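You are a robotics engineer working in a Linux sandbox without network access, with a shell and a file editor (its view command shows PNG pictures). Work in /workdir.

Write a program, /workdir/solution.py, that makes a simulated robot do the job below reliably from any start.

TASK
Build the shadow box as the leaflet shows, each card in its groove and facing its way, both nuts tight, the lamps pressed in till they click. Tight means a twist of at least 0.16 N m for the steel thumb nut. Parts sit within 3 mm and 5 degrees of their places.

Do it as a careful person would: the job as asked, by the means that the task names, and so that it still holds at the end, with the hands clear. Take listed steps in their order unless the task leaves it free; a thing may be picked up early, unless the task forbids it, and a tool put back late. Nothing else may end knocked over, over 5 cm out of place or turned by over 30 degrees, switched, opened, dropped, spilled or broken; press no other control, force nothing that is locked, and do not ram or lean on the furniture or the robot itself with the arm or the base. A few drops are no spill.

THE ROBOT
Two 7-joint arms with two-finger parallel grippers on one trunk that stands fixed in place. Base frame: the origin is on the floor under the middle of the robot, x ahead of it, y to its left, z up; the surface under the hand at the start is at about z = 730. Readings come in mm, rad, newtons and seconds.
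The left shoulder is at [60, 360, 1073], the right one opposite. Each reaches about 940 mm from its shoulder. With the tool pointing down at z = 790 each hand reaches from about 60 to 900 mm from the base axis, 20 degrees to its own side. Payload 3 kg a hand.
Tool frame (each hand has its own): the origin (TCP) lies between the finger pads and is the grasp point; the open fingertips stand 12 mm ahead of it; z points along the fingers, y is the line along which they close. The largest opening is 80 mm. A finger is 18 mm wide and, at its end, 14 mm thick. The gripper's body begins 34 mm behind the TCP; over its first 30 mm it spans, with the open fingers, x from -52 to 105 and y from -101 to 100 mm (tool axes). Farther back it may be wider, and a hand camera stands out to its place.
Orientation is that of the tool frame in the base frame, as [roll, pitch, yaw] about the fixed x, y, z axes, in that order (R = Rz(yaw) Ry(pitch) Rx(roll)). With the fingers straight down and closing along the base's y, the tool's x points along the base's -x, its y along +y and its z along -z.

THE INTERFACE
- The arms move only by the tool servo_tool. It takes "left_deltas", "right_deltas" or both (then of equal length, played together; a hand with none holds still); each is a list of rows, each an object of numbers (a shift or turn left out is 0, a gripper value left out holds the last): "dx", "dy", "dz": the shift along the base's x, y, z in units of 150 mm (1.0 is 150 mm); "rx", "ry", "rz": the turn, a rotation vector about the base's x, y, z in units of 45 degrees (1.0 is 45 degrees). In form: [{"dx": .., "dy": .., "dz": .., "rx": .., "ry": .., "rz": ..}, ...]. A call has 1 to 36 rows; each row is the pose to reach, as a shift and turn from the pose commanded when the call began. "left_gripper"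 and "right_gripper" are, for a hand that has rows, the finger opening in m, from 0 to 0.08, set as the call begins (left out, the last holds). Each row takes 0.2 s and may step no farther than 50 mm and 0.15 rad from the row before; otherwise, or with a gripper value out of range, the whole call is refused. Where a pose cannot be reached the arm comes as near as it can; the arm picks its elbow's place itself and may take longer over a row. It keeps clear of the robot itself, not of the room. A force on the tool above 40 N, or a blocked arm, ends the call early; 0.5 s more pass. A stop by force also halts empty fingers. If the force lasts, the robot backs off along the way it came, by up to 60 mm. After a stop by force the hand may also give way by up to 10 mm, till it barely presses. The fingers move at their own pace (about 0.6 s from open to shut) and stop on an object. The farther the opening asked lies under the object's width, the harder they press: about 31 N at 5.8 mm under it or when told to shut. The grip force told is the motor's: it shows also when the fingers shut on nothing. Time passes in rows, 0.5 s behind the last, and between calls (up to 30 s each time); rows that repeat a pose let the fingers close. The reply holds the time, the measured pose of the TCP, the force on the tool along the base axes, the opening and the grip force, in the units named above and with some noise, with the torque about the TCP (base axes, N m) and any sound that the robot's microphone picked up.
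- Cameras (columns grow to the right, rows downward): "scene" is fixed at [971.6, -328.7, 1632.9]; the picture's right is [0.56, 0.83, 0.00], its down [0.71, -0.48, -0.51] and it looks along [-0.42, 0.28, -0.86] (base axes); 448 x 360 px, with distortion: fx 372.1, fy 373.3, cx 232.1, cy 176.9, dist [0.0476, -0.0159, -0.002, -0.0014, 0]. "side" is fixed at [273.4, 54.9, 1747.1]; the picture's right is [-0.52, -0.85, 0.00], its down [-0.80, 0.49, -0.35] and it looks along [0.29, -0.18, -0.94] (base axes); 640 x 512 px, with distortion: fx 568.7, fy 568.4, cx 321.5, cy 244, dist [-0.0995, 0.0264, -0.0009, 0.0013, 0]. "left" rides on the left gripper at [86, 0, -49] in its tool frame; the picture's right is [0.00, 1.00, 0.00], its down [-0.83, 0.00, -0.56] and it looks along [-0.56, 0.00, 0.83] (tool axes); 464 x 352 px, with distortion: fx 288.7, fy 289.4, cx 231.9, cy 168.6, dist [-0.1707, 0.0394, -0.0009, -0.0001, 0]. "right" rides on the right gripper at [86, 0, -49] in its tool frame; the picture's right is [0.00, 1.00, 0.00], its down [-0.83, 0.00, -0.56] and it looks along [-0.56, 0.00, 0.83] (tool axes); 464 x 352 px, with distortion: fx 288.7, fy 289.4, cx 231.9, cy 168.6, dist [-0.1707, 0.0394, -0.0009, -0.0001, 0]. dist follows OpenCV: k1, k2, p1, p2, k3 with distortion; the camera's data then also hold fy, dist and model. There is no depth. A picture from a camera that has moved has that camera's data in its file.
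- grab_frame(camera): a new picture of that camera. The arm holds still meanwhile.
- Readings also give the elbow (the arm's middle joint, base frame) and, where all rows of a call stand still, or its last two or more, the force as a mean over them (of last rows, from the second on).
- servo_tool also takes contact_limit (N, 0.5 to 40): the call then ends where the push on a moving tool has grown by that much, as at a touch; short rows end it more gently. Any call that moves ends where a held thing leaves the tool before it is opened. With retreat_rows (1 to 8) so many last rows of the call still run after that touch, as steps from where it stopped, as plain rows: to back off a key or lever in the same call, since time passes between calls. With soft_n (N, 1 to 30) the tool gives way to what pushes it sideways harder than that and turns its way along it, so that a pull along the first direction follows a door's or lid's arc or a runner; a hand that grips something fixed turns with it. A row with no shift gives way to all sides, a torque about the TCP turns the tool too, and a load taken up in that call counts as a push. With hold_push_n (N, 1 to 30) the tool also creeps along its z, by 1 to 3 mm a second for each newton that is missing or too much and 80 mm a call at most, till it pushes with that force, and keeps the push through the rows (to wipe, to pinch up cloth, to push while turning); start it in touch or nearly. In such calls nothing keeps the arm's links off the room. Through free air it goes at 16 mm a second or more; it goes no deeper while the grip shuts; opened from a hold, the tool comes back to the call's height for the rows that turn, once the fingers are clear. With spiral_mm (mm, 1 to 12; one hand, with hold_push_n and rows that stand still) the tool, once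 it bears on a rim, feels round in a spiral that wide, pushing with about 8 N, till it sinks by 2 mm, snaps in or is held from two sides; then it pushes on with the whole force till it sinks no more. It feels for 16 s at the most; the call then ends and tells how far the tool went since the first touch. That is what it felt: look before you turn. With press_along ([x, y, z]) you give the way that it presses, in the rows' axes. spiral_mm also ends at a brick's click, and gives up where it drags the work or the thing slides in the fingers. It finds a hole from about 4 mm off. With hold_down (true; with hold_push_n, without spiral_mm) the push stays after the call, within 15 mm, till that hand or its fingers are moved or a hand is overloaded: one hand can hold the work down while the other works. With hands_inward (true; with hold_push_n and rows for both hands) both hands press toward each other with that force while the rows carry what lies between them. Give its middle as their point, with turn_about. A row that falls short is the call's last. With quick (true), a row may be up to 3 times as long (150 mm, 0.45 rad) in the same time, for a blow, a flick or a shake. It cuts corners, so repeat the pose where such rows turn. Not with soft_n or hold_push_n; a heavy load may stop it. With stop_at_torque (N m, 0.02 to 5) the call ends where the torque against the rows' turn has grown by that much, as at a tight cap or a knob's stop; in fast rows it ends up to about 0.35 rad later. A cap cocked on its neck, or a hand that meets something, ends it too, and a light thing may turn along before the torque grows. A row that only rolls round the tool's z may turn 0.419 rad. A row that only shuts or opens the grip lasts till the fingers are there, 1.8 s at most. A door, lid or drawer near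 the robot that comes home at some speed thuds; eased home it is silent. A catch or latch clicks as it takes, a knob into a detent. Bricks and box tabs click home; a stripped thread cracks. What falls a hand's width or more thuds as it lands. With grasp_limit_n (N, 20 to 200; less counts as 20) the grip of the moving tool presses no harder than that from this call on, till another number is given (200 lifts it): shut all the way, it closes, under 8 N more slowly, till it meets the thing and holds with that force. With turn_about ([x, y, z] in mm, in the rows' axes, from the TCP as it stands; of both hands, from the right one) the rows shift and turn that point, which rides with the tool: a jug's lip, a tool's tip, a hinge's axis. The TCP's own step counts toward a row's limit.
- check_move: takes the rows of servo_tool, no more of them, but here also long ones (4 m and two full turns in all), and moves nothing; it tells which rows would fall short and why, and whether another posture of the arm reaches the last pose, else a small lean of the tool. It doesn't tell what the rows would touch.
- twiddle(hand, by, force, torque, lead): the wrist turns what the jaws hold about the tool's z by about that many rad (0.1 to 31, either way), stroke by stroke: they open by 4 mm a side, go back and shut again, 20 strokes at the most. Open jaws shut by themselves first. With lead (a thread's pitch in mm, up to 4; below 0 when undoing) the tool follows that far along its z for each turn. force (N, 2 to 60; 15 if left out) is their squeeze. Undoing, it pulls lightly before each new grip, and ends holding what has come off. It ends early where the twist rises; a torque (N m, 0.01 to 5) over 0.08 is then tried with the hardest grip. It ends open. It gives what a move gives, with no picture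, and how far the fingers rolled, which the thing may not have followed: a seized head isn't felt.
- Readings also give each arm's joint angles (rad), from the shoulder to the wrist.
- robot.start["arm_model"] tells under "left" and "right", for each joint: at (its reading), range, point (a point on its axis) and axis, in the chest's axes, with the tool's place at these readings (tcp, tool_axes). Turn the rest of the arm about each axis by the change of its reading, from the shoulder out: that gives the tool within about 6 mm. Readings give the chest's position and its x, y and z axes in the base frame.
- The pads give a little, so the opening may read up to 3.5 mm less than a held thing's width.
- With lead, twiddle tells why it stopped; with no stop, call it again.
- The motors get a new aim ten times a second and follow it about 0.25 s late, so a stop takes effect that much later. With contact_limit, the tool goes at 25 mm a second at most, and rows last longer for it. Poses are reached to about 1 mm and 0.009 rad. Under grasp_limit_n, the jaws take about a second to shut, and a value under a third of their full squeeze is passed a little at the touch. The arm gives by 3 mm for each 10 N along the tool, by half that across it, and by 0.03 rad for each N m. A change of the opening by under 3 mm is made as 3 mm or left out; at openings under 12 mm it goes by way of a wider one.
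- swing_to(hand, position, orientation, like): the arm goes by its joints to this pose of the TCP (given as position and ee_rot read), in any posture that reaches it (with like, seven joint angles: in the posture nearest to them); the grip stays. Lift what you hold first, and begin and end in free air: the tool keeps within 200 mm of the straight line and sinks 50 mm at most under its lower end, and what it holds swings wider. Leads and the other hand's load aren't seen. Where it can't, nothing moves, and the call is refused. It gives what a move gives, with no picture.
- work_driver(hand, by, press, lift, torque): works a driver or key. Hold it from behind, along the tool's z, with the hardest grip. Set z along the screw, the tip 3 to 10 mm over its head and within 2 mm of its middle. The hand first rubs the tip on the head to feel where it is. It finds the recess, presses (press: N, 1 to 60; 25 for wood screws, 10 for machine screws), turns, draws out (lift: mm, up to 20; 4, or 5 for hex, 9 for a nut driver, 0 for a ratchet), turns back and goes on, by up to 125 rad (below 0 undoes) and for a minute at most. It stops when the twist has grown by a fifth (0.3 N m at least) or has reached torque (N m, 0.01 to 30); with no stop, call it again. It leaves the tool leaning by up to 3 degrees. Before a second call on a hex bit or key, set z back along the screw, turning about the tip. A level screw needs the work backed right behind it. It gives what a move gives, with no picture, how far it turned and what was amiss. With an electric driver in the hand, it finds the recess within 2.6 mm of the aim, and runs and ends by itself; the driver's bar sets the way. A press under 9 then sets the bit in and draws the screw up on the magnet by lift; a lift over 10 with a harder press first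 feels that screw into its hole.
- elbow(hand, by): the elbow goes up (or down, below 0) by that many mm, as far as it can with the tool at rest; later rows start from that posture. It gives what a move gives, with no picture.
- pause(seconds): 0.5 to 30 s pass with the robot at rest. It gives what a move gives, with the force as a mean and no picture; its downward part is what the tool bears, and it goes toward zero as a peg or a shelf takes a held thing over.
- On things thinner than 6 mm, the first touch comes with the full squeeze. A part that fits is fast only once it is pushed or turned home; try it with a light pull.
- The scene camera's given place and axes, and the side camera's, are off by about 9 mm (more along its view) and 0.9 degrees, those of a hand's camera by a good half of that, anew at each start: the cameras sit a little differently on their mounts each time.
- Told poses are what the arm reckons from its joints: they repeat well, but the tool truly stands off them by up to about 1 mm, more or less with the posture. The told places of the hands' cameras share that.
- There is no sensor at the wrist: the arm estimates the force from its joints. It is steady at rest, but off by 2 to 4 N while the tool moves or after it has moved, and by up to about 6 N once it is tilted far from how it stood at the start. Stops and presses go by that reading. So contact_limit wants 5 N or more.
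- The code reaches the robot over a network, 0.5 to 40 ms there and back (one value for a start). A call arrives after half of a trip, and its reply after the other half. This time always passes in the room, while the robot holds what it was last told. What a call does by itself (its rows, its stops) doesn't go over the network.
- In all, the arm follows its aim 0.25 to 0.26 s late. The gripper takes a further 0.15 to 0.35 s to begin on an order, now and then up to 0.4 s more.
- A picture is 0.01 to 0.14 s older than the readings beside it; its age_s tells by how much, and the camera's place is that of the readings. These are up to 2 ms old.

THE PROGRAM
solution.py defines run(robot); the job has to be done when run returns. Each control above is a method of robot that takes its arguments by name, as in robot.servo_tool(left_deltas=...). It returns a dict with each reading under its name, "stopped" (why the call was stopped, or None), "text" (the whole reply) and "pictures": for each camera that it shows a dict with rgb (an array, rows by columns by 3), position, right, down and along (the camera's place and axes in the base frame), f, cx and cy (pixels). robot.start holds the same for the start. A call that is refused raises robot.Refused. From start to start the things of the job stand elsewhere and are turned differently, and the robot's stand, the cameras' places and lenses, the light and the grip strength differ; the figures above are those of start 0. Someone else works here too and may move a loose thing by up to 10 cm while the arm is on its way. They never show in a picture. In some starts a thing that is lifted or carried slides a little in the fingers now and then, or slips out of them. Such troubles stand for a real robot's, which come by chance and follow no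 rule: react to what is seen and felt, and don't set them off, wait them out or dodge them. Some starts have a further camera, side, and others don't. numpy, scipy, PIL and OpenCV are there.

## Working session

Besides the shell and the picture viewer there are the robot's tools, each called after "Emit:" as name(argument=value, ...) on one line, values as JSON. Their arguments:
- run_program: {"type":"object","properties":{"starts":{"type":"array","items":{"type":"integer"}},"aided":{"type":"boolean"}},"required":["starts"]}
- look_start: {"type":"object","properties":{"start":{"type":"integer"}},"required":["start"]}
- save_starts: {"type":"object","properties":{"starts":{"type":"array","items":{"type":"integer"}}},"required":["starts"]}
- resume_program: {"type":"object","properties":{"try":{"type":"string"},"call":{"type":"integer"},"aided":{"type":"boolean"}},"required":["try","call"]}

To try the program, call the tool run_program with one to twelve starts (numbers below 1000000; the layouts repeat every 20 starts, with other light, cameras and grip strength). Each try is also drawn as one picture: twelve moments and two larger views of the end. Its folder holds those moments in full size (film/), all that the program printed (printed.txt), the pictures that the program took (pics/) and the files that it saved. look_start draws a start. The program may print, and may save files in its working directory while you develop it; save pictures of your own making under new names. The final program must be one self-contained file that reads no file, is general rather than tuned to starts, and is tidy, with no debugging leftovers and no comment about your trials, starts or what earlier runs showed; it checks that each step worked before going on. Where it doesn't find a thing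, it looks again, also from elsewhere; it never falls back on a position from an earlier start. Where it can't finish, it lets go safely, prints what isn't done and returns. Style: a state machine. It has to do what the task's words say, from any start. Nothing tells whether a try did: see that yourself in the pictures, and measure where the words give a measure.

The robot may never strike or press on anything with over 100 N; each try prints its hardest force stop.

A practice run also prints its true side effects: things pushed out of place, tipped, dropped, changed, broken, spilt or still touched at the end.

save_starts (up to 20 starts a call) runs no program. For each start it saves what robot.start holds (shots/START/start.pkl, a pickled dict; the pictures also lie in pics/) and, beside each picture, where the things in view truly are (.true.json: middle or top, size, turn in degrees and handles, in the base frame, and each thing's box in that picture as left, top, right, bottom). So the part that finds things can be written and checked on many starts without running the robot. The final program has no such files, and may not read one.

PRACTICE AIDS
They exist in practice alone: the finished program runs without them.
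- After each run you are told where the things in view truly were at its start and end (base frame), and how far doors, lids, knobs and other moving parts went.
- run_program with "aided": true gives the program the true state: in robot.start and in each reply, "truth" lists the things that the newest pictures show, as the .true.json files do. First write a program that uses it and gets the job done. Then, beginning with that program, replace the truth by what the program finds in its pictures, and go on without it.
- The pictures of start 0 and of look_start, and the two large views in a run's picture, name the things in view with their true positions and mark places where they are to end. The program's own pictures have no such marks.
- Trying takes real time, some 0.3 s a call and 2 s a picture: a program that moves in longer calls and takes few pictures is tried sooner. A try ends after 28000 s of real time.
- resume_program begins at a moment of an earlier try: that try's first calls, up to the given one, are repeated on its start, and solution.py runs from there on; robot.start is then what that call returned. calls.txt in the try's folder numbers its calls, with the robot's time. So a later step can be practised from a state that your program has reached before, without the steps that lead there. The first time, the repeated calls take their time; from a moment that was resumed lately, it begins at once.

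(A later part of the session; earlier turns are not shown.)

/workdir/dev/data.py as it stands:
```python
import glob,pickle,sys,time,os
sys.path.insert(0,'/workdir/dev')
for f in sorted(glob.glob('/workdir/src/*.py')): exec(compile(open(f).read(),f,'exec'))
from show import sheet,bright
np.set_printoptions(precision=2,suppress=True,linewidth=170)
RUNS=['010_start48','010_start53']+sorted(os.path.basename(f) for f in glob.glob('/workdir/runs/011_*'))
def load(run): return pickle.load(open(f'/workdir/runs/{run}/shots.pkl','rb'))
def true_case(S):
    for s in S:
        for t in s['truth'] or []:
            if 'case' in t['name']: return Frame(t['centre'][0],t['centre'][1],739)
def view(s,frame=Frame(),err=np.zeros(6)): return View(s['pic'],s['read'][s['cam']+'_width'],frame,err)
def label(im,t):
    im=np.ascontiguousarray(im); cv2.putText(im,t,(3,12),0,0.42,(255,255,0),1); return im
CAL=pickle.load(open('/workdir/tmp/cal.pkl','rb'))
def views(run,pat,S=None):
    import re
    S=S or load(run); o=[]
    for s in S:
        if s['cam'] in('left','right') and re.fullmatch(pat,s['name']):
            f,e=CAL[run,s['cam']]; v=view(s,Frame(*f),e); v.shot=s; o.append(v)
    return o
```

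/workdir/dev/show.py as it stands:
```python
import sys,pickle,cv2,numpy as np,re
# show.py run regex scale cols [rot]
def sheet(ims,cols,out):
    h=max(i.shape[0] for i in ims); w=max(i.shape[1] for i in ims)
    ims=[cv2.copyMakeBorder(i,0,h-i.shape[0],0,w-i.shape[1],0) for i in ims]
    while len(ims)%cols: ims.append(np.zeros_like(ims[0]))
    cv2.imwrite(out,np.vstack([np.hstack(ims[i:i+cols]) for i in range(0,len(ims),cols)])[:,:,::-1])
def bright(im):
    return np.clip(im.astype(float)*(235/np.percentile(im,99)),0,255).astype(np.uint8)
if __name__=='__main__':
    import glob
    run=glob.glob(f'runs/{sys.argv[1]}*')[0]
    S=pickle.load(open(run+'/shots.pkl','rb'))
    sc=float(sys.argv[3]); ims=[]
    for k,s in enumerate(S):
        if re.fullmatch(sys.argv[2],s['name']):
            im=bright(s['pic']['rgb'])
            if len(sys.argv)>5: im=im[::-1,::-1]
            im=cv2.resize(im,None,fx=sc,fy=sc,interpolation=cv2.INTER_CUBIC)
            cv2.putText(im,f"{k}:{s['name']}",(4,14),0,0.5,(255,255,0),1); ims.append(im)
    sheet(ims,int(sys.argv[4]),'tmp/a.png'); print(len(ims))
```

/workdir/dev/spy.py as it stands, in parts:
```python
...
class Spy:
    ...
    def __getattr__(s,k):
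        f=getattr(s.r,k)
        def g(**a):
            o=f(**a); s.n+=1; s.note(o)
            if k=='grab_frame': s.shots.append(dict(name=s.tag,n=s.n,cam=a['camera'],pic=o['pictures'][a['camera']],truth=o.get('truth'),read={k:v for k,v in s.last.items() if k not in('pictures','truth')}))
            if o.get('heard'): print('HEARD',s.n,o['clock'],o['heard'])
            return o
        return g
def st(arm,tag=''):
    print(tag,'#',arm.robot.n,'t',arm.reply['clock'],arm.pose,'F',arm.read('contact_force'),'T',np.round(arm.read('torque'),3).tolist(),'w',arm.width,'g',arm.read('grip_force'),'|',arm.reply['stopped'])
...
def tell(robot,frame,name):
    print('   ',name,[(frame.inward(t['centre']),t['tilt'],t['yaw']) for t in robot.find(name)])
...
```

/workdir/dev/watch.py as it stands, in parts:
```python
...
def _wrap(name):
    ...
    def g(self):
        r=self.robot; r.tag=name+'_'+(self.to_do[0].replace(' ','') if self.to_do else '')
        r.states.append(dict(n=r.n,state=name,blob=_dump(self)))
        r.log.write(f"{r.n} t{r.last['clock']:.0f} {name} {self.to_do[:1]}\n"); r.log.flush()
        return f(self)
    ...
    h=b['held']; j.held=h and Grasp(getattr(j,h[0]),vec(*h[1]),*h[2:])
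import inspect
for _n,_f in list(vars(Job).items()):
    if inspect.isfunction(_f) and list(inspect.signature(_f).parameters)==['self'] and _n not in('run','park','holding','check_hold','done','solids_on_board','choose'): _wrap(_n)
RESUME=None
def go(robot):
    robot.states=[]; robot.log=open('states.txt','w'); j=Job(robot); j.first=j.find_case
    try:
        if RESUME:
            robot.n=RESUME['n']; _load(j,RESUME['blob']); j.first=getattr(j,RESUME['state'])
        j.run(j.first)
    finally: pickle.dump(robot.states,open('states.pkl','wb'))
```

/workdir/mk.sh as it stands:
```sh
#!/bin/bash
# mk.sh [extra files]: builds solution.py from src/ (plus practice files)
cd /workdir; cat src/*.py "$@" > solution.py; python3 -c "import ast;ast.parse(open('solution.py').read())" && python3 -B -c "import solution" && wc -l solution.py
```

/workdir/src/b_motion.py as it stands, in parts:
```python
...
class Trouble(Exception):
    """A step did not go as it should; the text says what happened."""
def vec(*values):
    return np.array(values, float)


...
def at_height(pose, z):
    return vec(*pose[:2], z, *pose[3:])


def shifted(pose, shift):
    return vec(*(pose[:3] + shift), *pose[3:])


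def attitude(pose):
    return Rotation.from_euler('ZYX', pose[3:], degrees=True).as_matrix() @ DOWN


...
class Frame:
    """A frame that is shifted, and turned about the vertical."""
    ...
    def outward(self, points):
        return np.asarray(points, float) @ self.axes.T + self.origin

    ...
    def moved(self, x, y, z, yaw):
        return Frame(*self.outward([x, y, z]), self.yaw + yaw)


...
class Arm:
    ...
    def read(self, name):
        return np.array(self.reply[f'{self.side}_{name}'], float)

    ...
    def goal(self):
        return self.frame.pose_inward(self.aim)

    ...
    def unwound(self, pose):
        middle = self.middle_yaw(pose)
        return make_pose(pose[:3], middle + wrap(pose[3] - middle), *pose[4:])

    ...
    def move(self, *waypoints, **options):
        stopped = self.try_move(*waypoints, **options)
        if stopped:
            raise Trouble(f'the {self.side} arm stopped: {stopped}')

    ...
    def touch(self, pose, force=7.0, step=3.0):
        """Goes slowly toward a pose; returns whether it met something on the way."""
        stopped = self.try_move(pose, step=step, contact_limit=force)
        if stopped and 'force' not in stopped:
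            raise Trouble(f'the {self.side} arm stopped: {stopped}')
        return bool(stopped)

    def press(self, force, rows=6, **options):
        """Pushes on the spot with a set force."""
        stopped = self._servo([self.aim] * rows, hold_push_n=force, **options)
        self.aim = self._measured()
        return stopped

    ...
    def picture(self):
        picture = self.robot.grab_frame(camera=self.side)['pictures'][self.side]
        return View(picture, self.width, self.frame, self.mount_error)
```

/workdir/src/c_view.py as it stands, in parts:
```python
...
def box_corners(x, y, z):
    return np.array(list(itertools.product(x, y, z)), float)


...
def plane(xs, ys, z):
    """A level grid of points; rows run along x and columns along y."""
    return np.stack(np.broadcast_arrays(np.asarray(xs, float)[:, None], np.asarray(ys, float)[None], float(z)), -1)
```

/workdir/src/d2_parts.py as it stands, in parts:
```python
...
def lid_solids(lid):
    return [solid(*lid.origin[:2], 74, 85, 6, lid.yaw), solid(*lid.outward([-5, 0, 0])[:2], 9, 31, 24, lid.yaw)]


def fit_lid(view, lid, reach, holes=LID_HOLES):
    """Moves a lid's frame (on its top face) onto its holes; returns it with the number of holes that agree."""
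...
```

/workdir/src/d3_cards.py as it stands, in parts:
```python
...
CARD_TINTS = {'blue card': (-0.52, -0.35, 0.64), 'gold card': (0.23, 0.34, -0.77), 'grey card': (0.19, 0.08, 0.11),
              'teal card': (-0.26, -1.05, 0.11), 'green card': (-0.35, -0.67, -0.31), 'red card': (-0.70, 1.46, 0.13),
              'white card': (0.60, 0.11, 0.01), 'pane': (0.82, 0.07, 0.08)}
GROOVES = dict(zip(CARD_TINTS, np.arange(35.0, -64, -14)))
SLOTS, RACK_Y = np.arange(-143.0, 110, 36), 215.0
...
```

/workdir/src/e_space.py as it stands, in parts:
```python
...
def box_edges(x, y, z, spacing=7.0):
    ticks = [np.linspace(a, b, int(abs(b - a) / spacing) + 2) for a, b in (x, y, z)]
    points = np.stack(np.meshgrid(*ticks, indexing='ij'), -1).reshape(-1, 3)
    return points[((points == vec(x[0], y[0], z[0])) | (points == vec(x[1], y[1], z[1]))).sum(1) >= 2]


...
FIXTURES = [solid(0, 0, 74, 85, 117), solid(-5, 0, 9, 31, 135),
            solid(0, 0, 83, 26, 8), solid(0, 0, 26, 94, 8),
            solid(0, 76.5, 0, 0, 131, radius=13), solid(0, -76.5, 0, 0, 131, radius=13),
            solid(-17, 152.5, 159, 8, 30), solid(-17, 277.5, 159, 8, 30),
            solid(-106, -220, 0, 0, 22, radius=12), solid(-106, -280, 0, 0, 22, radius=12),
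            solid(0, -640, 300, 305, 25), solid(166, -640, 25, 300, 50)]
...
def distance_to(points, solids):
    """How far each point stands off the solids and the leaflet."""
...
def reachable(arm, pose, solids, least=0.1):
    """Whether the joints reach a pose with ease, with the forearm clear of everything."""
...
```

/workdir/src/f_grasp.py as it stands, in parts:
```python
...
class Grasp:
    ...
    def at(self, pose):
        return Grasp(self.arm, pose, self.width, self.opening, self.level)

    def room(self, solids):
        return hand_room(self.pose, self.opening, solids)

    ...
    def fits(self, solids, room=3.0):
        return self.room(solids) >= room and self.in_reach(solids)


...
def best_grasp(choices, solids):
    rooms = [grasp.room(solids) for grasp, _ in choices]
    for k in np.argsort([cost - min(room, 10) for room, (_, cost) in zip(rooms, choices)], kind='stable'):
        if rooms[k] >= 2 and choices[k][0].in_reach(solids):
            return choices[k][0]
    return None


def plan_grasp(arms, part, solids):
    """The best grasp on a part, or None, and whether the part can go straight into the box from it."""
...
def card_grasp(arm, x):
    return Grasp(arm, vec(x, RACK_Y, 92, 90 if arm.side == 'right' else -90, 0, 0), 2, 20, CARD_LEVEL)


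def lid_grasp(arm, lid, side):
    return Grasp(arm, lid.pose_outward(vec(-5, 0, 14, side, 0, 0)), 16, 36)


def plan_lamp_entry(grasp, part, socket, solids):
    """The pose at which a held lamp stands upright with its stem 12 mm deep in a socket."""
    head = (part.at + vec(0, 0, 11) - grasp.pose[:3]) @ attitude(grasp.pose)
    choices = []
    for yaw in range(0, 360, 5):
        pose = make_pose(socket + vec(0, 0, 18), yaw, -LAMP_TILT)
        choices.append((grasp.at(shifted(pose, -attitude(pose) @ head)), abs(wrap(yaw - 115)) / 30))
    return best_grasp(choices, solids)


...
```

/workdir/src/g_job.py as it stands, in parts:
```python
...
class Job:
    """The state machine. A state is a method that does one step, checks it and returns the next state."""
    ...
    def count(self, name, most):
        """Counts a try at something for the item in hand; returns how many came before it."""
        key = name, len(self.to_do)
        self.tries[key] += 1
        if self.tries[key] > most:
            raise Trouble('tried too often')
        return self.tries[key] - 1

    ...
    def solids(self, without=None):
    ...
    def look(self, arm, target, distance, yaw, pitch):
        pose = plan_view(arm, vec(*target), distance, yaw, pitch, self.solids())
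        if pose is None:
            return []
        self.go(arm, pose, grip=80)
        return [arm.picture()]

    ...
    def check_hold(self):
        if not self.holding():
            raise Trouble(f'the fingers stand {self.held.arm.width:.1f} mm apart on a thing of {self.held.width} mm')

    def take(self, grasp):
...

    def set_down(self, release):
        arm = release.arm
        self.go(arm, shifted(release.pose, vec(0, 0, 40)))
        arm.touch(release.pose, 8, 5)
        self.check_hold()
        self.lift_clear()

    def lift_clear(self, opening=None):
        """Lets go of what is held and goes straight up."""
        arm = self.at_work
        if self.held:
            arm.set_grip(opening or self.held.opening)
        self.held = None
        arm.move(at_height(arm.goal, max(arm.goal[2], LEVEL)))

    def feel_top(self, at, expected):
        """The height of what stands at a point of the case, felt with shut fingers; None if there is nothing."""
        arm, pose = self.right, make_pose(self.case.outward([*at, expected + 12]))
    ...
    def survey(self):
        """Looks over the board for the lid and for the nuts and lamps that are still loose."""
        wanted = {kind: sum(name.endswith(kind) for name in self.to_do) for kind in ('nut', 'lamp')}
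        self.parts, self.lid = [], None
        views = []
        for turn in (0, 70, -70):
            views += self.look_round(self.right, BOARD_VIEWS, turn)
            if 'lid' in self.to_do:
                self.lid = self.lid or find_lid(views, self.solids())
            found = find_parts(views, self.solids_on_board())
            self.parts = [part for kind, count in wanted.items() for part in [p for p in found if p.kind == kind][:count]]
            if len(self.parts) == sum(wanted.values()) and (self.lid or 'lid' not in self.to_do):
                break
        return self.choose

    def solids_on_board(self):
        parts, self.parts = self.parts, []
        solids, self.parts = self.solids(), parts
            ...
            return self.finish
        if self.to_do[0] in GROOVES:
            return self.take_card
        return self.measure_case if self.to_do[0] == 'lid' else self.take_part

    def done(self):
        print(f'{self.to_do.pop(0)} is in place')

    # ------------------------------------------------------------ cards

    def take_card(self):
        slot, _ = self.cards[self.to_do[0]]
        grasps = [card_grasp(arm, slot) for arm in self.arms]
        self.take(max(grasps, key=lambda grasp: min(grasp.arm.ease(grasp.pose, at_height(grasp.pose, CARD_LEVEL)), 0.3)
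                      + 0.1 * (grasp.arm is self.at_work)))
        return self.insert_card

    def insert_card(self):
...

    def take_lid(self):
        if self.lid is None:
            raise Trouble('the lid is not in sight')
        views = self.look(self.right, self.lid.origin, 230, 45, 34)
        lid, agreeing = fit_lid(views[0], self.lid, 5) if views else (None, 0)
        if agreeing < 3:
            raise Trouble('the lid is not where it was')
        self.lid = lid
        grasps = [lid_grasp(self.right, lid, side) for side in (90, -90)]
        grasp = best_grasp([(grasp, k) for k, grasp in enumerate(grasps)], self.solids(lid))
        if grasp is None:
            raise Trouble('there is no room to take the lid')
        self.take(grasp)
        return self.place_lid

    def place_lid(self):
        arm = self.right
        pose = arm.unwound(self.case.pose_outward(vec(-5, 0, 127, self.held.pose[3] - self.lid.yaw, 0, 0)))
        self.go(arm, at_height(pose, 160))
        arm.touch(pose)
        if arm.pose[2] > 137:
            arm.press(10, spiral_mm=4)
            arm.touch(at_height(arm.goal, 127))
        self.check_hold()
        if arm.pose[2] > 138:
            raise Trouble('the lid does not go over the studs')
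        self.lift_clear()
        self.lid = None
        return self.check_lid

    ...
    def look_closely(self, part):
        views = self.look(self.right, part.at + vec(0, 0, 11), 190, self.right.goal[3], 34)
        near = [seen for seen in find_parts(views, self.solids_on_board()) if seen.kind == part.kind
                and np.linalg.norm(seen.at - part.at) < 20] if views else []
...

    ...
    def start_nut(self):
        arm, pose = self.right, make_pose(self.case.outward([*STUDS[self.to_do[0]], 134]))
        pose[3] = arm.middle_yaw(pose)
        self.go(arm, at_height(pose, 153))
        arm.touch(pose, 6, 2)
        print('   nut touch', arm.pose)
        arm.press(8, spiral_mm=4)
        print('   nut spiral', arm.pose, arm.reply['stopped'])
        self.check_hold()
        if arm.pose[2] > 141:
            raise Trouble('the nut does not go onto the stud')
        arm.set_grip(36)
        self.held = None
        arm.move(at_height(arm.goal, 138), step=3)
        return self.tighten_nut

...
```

View /workdir/runs/014_start19/film.png

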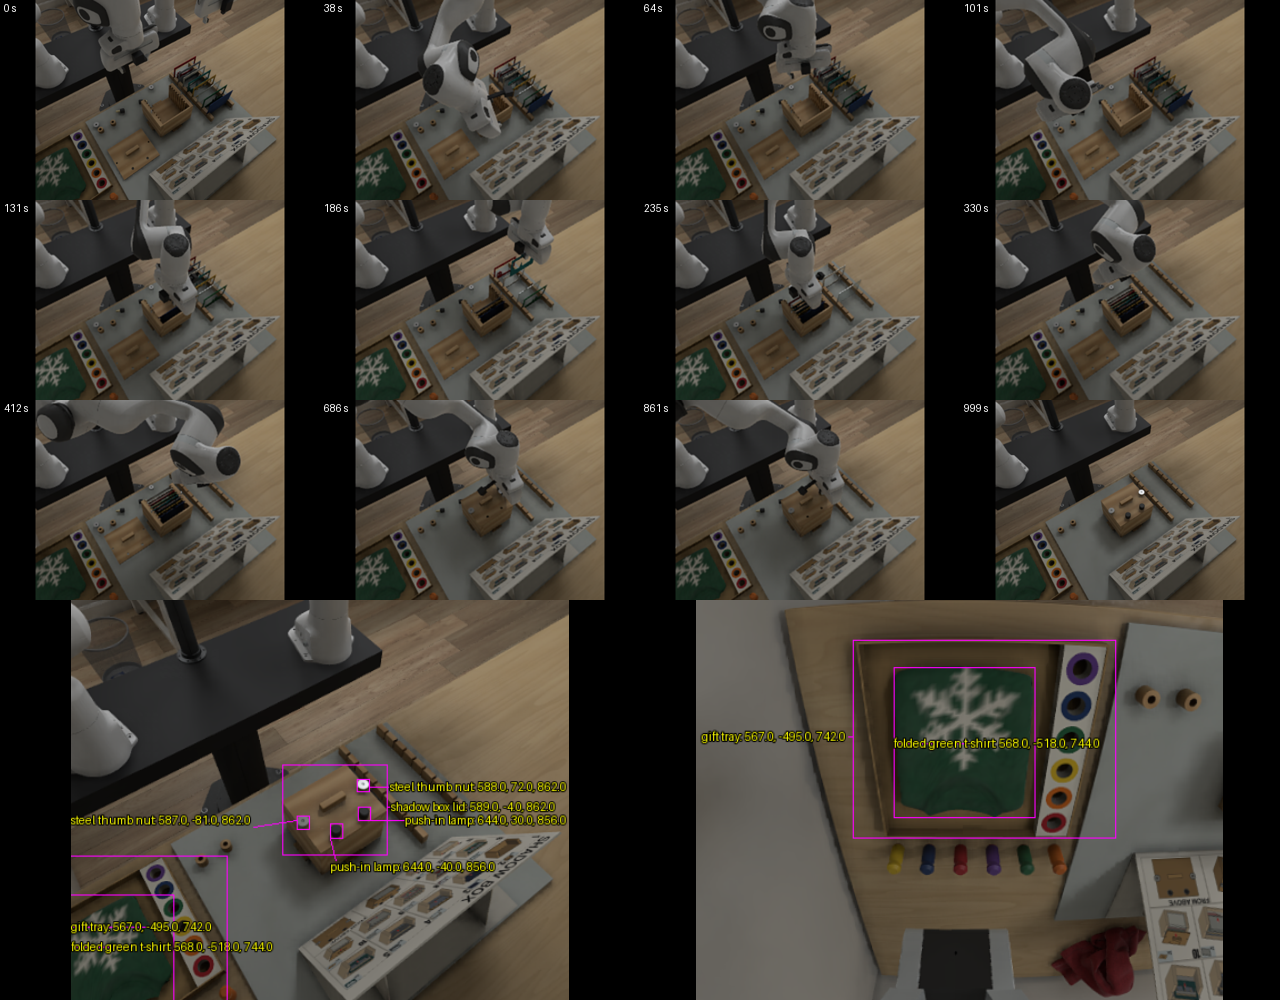

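```bash
cd /workdir && ls -la --time-style=full-iso runs/014_start19 | head -20; ls --time-style=full-iso -l runs/014_start19/pics | sed -n '2p;$p'; sed -n '170,182p;200,211p;229,238p;257,266p' runs/014_start19/calls.txt; python3 - <<'E'
exec(open('/workdir/dev/data.py').read())
S=load('014_start19')
for s in S:
    if s['name'].startswith(('take_lid','survey_lid')):
        print(s['n'],s['name'],[(t['centre'],t['yaw'],t['tilt']) for t in s['truth'] if 'lid' in t['name']])
E
```

```text
total 46328
drwxr-xr-x  4 agent agent     4096 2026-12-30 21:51:44.424935068 +0000 .
drwxr-xr-x 34 agent agent     4096 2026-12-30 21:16:06.728856937 +0000 ..
-rw-r--r--  1 agent agent     8480 1970-01-01 00:00:00.000000000 +0000 calls.txt
drwxr-xr-x  2 agent agent     4096 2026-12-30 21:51:44.320935064 +0000 film
-rw-r--r--  1 agent agent  1270424 1970-01-01 00:00:00.000000000 +0000 film.png
drwxr-xr-x  2 agent agent    12288 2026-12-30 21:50:43.510140963 +0000 pics
-rw-r--r--  1 agent agent     2836 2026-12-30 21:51:17.324934078 +0000 printed.txt
-rw-r--r--  1 agent agent 46001758 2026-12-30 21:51:17.348934079 +0000 shots.pkl
-rw-r--r--  1 agent agent    63936 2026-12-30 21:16:06.732783789 +0000 solution.py
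-rw-r--r--  1 agent agent    52982 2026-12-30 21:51:17.328732218 +0000 states.pkl
-rw-r--r--  1 agent agent     2005 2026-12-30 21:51:13.657247386 +0000 states.txt
-rw-r--r-- 1 agent agent    270 1970-01-01 00:00:00.000000000 +0000 000_left.json
-rw-r--r-- 1 agent agent 195436 1970-01-01 00:00:00.000000000 +0000 422_right.png
170 298.4 s grab_frame
171 303.4 s servo_tool
172 304.1 s servo_tool
173 307.5 s servo_tool
174 307.5 s grab_frame
175 310.9 s servo_tool
176 312.6 s servo_tool
177 314.3 s servo_tool
178 315.5 s servo_tool
179 317.2 s servo_tool
180 318.5 s servo_tool
181 322.3 s servo_tool
182 322.3 s grab_frame
200 345.3 s grab_frame
201 349.9 s servo_tool
202 349.9 s grab_frame
203 353.4 s servo_tool
204 355.2 s servo_tool
205 356.9 s servo_tool
206 358.0 s servo_tool
207 359.1 s servo_tool
208 360.8 s servo_tool
209 361.5 s servo_tool
210 364.3 s servo_tool
211 364.3 s grab_frame
229 385.7 s grab_frame
230 390.1 s servo_tool
231 390.1 s grab_frame
232 393.5 s servo_tool
233 395.2 s servo_tool
234 397.1 s servo_tool
235 398.8 s servo_tool
236 400.1 s servo_tool
237 402.9 s servo_tool
238 402.9 s grab_frame
257 425.4 s grab_frame
258 429.8 s servo_tool
259 429.9 s grab_frame
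260 433.4 s servo_tool
261 435.1 s servo_tool
262 436.6 s servo_tool
263 437.7 s servo_tool
264 438.8 s servo_tool
265 441.2 s servo_tool
266 444.1 s servo_tool
174 take_lid_lid [([648.0, -220.0, 751.0], -90.0, 0)]
182 survey_lid [([648.0, -220.0, 751.0], -90.0, 0)]
184 survey_lid [([648.0, -220.0, 751.0], -90.0, 0)]
186 survey_lid [([648.0, -220.0, 751.0], -90.0, 0)]
188 survey_lid [([648.0, -220.0, 751.0], -90.0, 0)]
190 survey_lid [([648.0, -220.0, 751.0], -90.0, 0)]
202 take_lid_lid [([648.0, -220.0, 751.0], -90.0, 0)]
211 survey_lid [([649.0, -220.0, 751.0], -90.0, 0)]
213 survey_lid [([649.0, -220.0, 751.0], -90.0, 0)]
215 survey_lid [([649.0, -220.0, 751.0], -90.0, 0)]
217 survey_lid [([649.0, -220.0, 751.0], -90.0, 0)]
219 survey_lid [([649.0, -220.0, 751.0], -90.0, 0)]
231 take_lid_lid [([649.0, -220.0, 751.0], -90.0, 0)]
238 survey_lid [([586.0, -205.0, 751.0], -91.0, 0)]
240 survey_lid [([586.0, -205.0, 751.0], -91.0, 0)]
242 survey_lid [([586.0, -205.0, 751.0], -91.0, 0)]
244 survey_lid [([586.0, -205.0, 751.0], -91.0, 0)]
246 survey_lid [([586.0, -205.0, 751.0], -91.0, 0)]
259 take_lid_lid [([586.0, -205.0, 751.0], -91.0, 0)]
```

```bash
cd /workdir
python3 - <<'E'
p='/workdir/src/f_grasp.py'; s=open(p).read()
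s=s.replace('''def plan_lamp_entry(''','''def outline(frame, half_x, half_y):
    return frame.outward(box_edges((-half_x, half_x), (-half_y, half_y), (0, 0)))


def plan_lid_move(grasp, lid, solids):
    """A release that leaves the lid lying clear of the way out of the gap, or None."""
    for x, yaw in itertools.product((60, 80, 40, 20, 0), (90, -90)):
        place = Frame(x, -250, 6, yaw)
        release = lid_grasp(grasp.arm, place, grasp.pose[3] - lid.yaw)
        if distance_to(outline(place, 73, 84) - vec(0, 0, 5), solids).min() > 4 and release.fits(solids):
            return release
    return None


def plan_stroke(arm, part, solids):
    """The two ends of a stroke that pushes a part out of the gap between the case and the leaflet.

    The card is wider than the gap, so it stands slantwise, and the part drifts toward its trailing end.
    """
    points = np.vstack([block.outward(box_corners((-x, x), (-y, y), [0])) + vec(0, radius / 0.6, 0)
                        for block, (x, y), radius in part.solids()])
    for slant in (53, -53) if part.at[0] < 112 else (-53, 53):
        slope = np.tan(np.radians(slant))
        start = (points[:, 1] - slope * (points[:, 0] - 127)).max() + 7
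        end = -140 - slope * (part.at[0] - 127)
        first = arm.unwound(vec(127, start, 99.5, slant % 180, 0, 0))
        last = shifted(first, vec(0, end - start, 0))
        edge = outline(Frame(127, start, 8.5, slant), 68, 1)
        if distance_to(edge, solids).min() > 0 and all(reachable(arm, pose, solids) for pose in (first, last)):
            return first, last
    return None


def plan_lamp_entry(''')
open(p,'w').write(s)

p='/workdir/src/g_job.py'; s=open(p).read()
s=s.replace('''                break
        return self.choose

    def solids_on_board''','''                break
        return self.clear_gap if 'pane' in self.to_do else self.choose

    def solids_on_board''')
s=s.replace('''    # ------------------------------------------------------------ cards
''','''    # ------------------------------------------------------------ parts behind the case

    def clear_gap(self):
        """Sees to parts that lie where no hand fits, while there is a card to push them out with."""
        for part in sorted(self.parts, key=lambda part: part.at[1]):
            if part.at[0] > 73 and part.at[1] < 145:
                grasp, _ = plan_grasp([self.right], part, FIXTURES)
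                if grasp is None or grasp.room(FIXTURES) < 4:
                    self.part = part
                    way_out = plane(np.arange(90, 161, 10), np.arange(-170, -99, 10), 0)
                    return self.move_lid if self.lid and distance_to(way_out, lid_solids(self.lid)).min() < 0 else self.rake
        return self.choose

    def move_lid(self):
        grasp = self.aim_at_lid()
        release = plan_lid_move(grasp, self.lid, self.solids(self.lid))
        if release:
            self.take(grasp)
            self.set_down(release)
            self.lid = Frame(*release.pose[:2], 6, release.pose[3] - grasp.pose[3] + self.lid.yaw).moved(5, 0, 0, 0)
        return self.rake

    def rake(self):
        self.count('rake', 6)
        arm = self.right
        self.look_closely(self.part)
        stroke = plan_stroke(arm, self.part, self.solids(self.part))
        if stroke is None:
            raise Trouble(f'there is no room to push the {self.part.kind} out')
        grasp = card_grasp(arm, min(self.cards[name][0] for name in GROOVES if name in self.to_do))
        self.take(grasp)
        self.go(arm, shifted(stroke[0], vec(0, 0, 25)))
        if arm.touch(stroke[0], 7, 5):
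            raise Trouble('the card came down on something')
        for pose in np.linspace(*stroke, 6)[1:]:
            met = arm.touch(pose, 9, 5)
            arm.picture(); st(arm); tell(self.robot, arm.frame, self.part.kind)
            if met:
                break
        arm.move(shifted(arm.goal, vec(0, 8, 0)))
        self.set_down(grasp)
        return self.survey

    # ------------------------------------------------------------ cards
''')
a=s.index('    def take_lid(self):'); b=s.index('    def place_lid')
s=s[:a]+'''    def aim_at_lid(self):
        if self.lid is None:
            raise Trouble('the lid is not in sight')
        views = self.look(self.right, self.lid.origin, 230, 45, 34)
        lid, agreeing = fit_lid(views[0], self.lid, 5) if views else (None, 0)
        if agreeing < 3:
            raise Trouble('the lid is not where it was')
        self.lid = lid
        grasp = best_grasp([(lid_grasp(self.right, lid, 90), 0), (lid_grasp(self.right, lid, -90), 1)], self.solids(lid))
        if grasp is None:
            raise Trouble('there is no room to take the lid')
        return grasp

    def take_lid(self):
        self.take(self.aim_at_lid())
        return self.place_lid

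'''+s[b:]
a=s.index('    def set_down('); b=s.index('    def lift_clear')
s=s[:a]+'''    def set_down(self, release):
        """Lowers what is held till it stands, feeling to both sides if it meets something, and lets go."""
        arm = release.arm
        for aside in (0, 1.5, -1.5):
            pose = shifted(release.pose, aside * attitude(release.pose)[:, 1])
            if aside:
                arm.move(shifted(arm.goal, vec(0, 0, 5)), at_height(pose, arm.goal[2] + 5))
            else:
                self.go(arm, shifted(pose, vec(0, 0, 42)))
            arm.touch(pose, 7, 5)
            print('   down', arm.pose - pose)
            self.check_hold()
            if arm.pose[2] < pose[2] + 12:
                return self.lift_clear()
        raise Trouble('what is held cannot be set down')

'''+s[b:]
s=s.replace("arm.move(at_height(arm.goal, 138), step=3)","arm.move(at_height(pose, 138), step=3)")
open(p,'w').write(s)

p='/workdir/dev/watch.py'; s=open(p).read()
s=s.replace('''t{r.last['clock']:.0f} {name}''','''t{r.last['clock']:.0f} real{time.time()-T0:.0f} {name}''').replace("import inspect","import inspect,time\nT0=time.time()").replace("'solids_on_board',","'solids_on_board','aim_at_lid',")
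open(p,'w').write(s)
p='/workdir/dev/spy.py'; s=open(p).read()
s=s.replace("            if o.get('heard')","""            if k!='grab_frame' and hasattr(s,'log'):
                h='left' if 'left_deltas' in a or a.get('hand')=='left' else 'right'
                s.log.write(f"      {s.n} {k[:5]} {h[0]} t{o['clock']} {o[h+'_position']} w{o[h+'_width']} F{o[h+'_contact_force']} {o.get('heard') or ''} {o['stopped'] or ''}\\n")
            if o.get('heard')""")
s=s.replace("f=getattr(s.r,k)","if k=='log': raise AttributeError(k)\n        f=getattr(s.r,k)")
open(p,'w').write(s)
E
cat > dev/ex9.py <<'E'
# rake only: right hand alone
def _ml(self):
    self.cards={n:(SLOTS[k],vec(0,0,0)) for n,k in zip(CARD_TINTS,(7,4,1,3,6,0,2,5))}
    return self.measure_right
Job.measure_left=_ml
def _tc(self):
    print('parts',[(p.kind,p.at[:2],round(p.yaw)) for p in self.parts],'lid',self.lid.origin,self.lid.yaw); return None
Job.take_card=_tc
E
./mk.sh dev/spy.py dev/watch.py dev/ex9.py
```

```text
1496 solution.py
```

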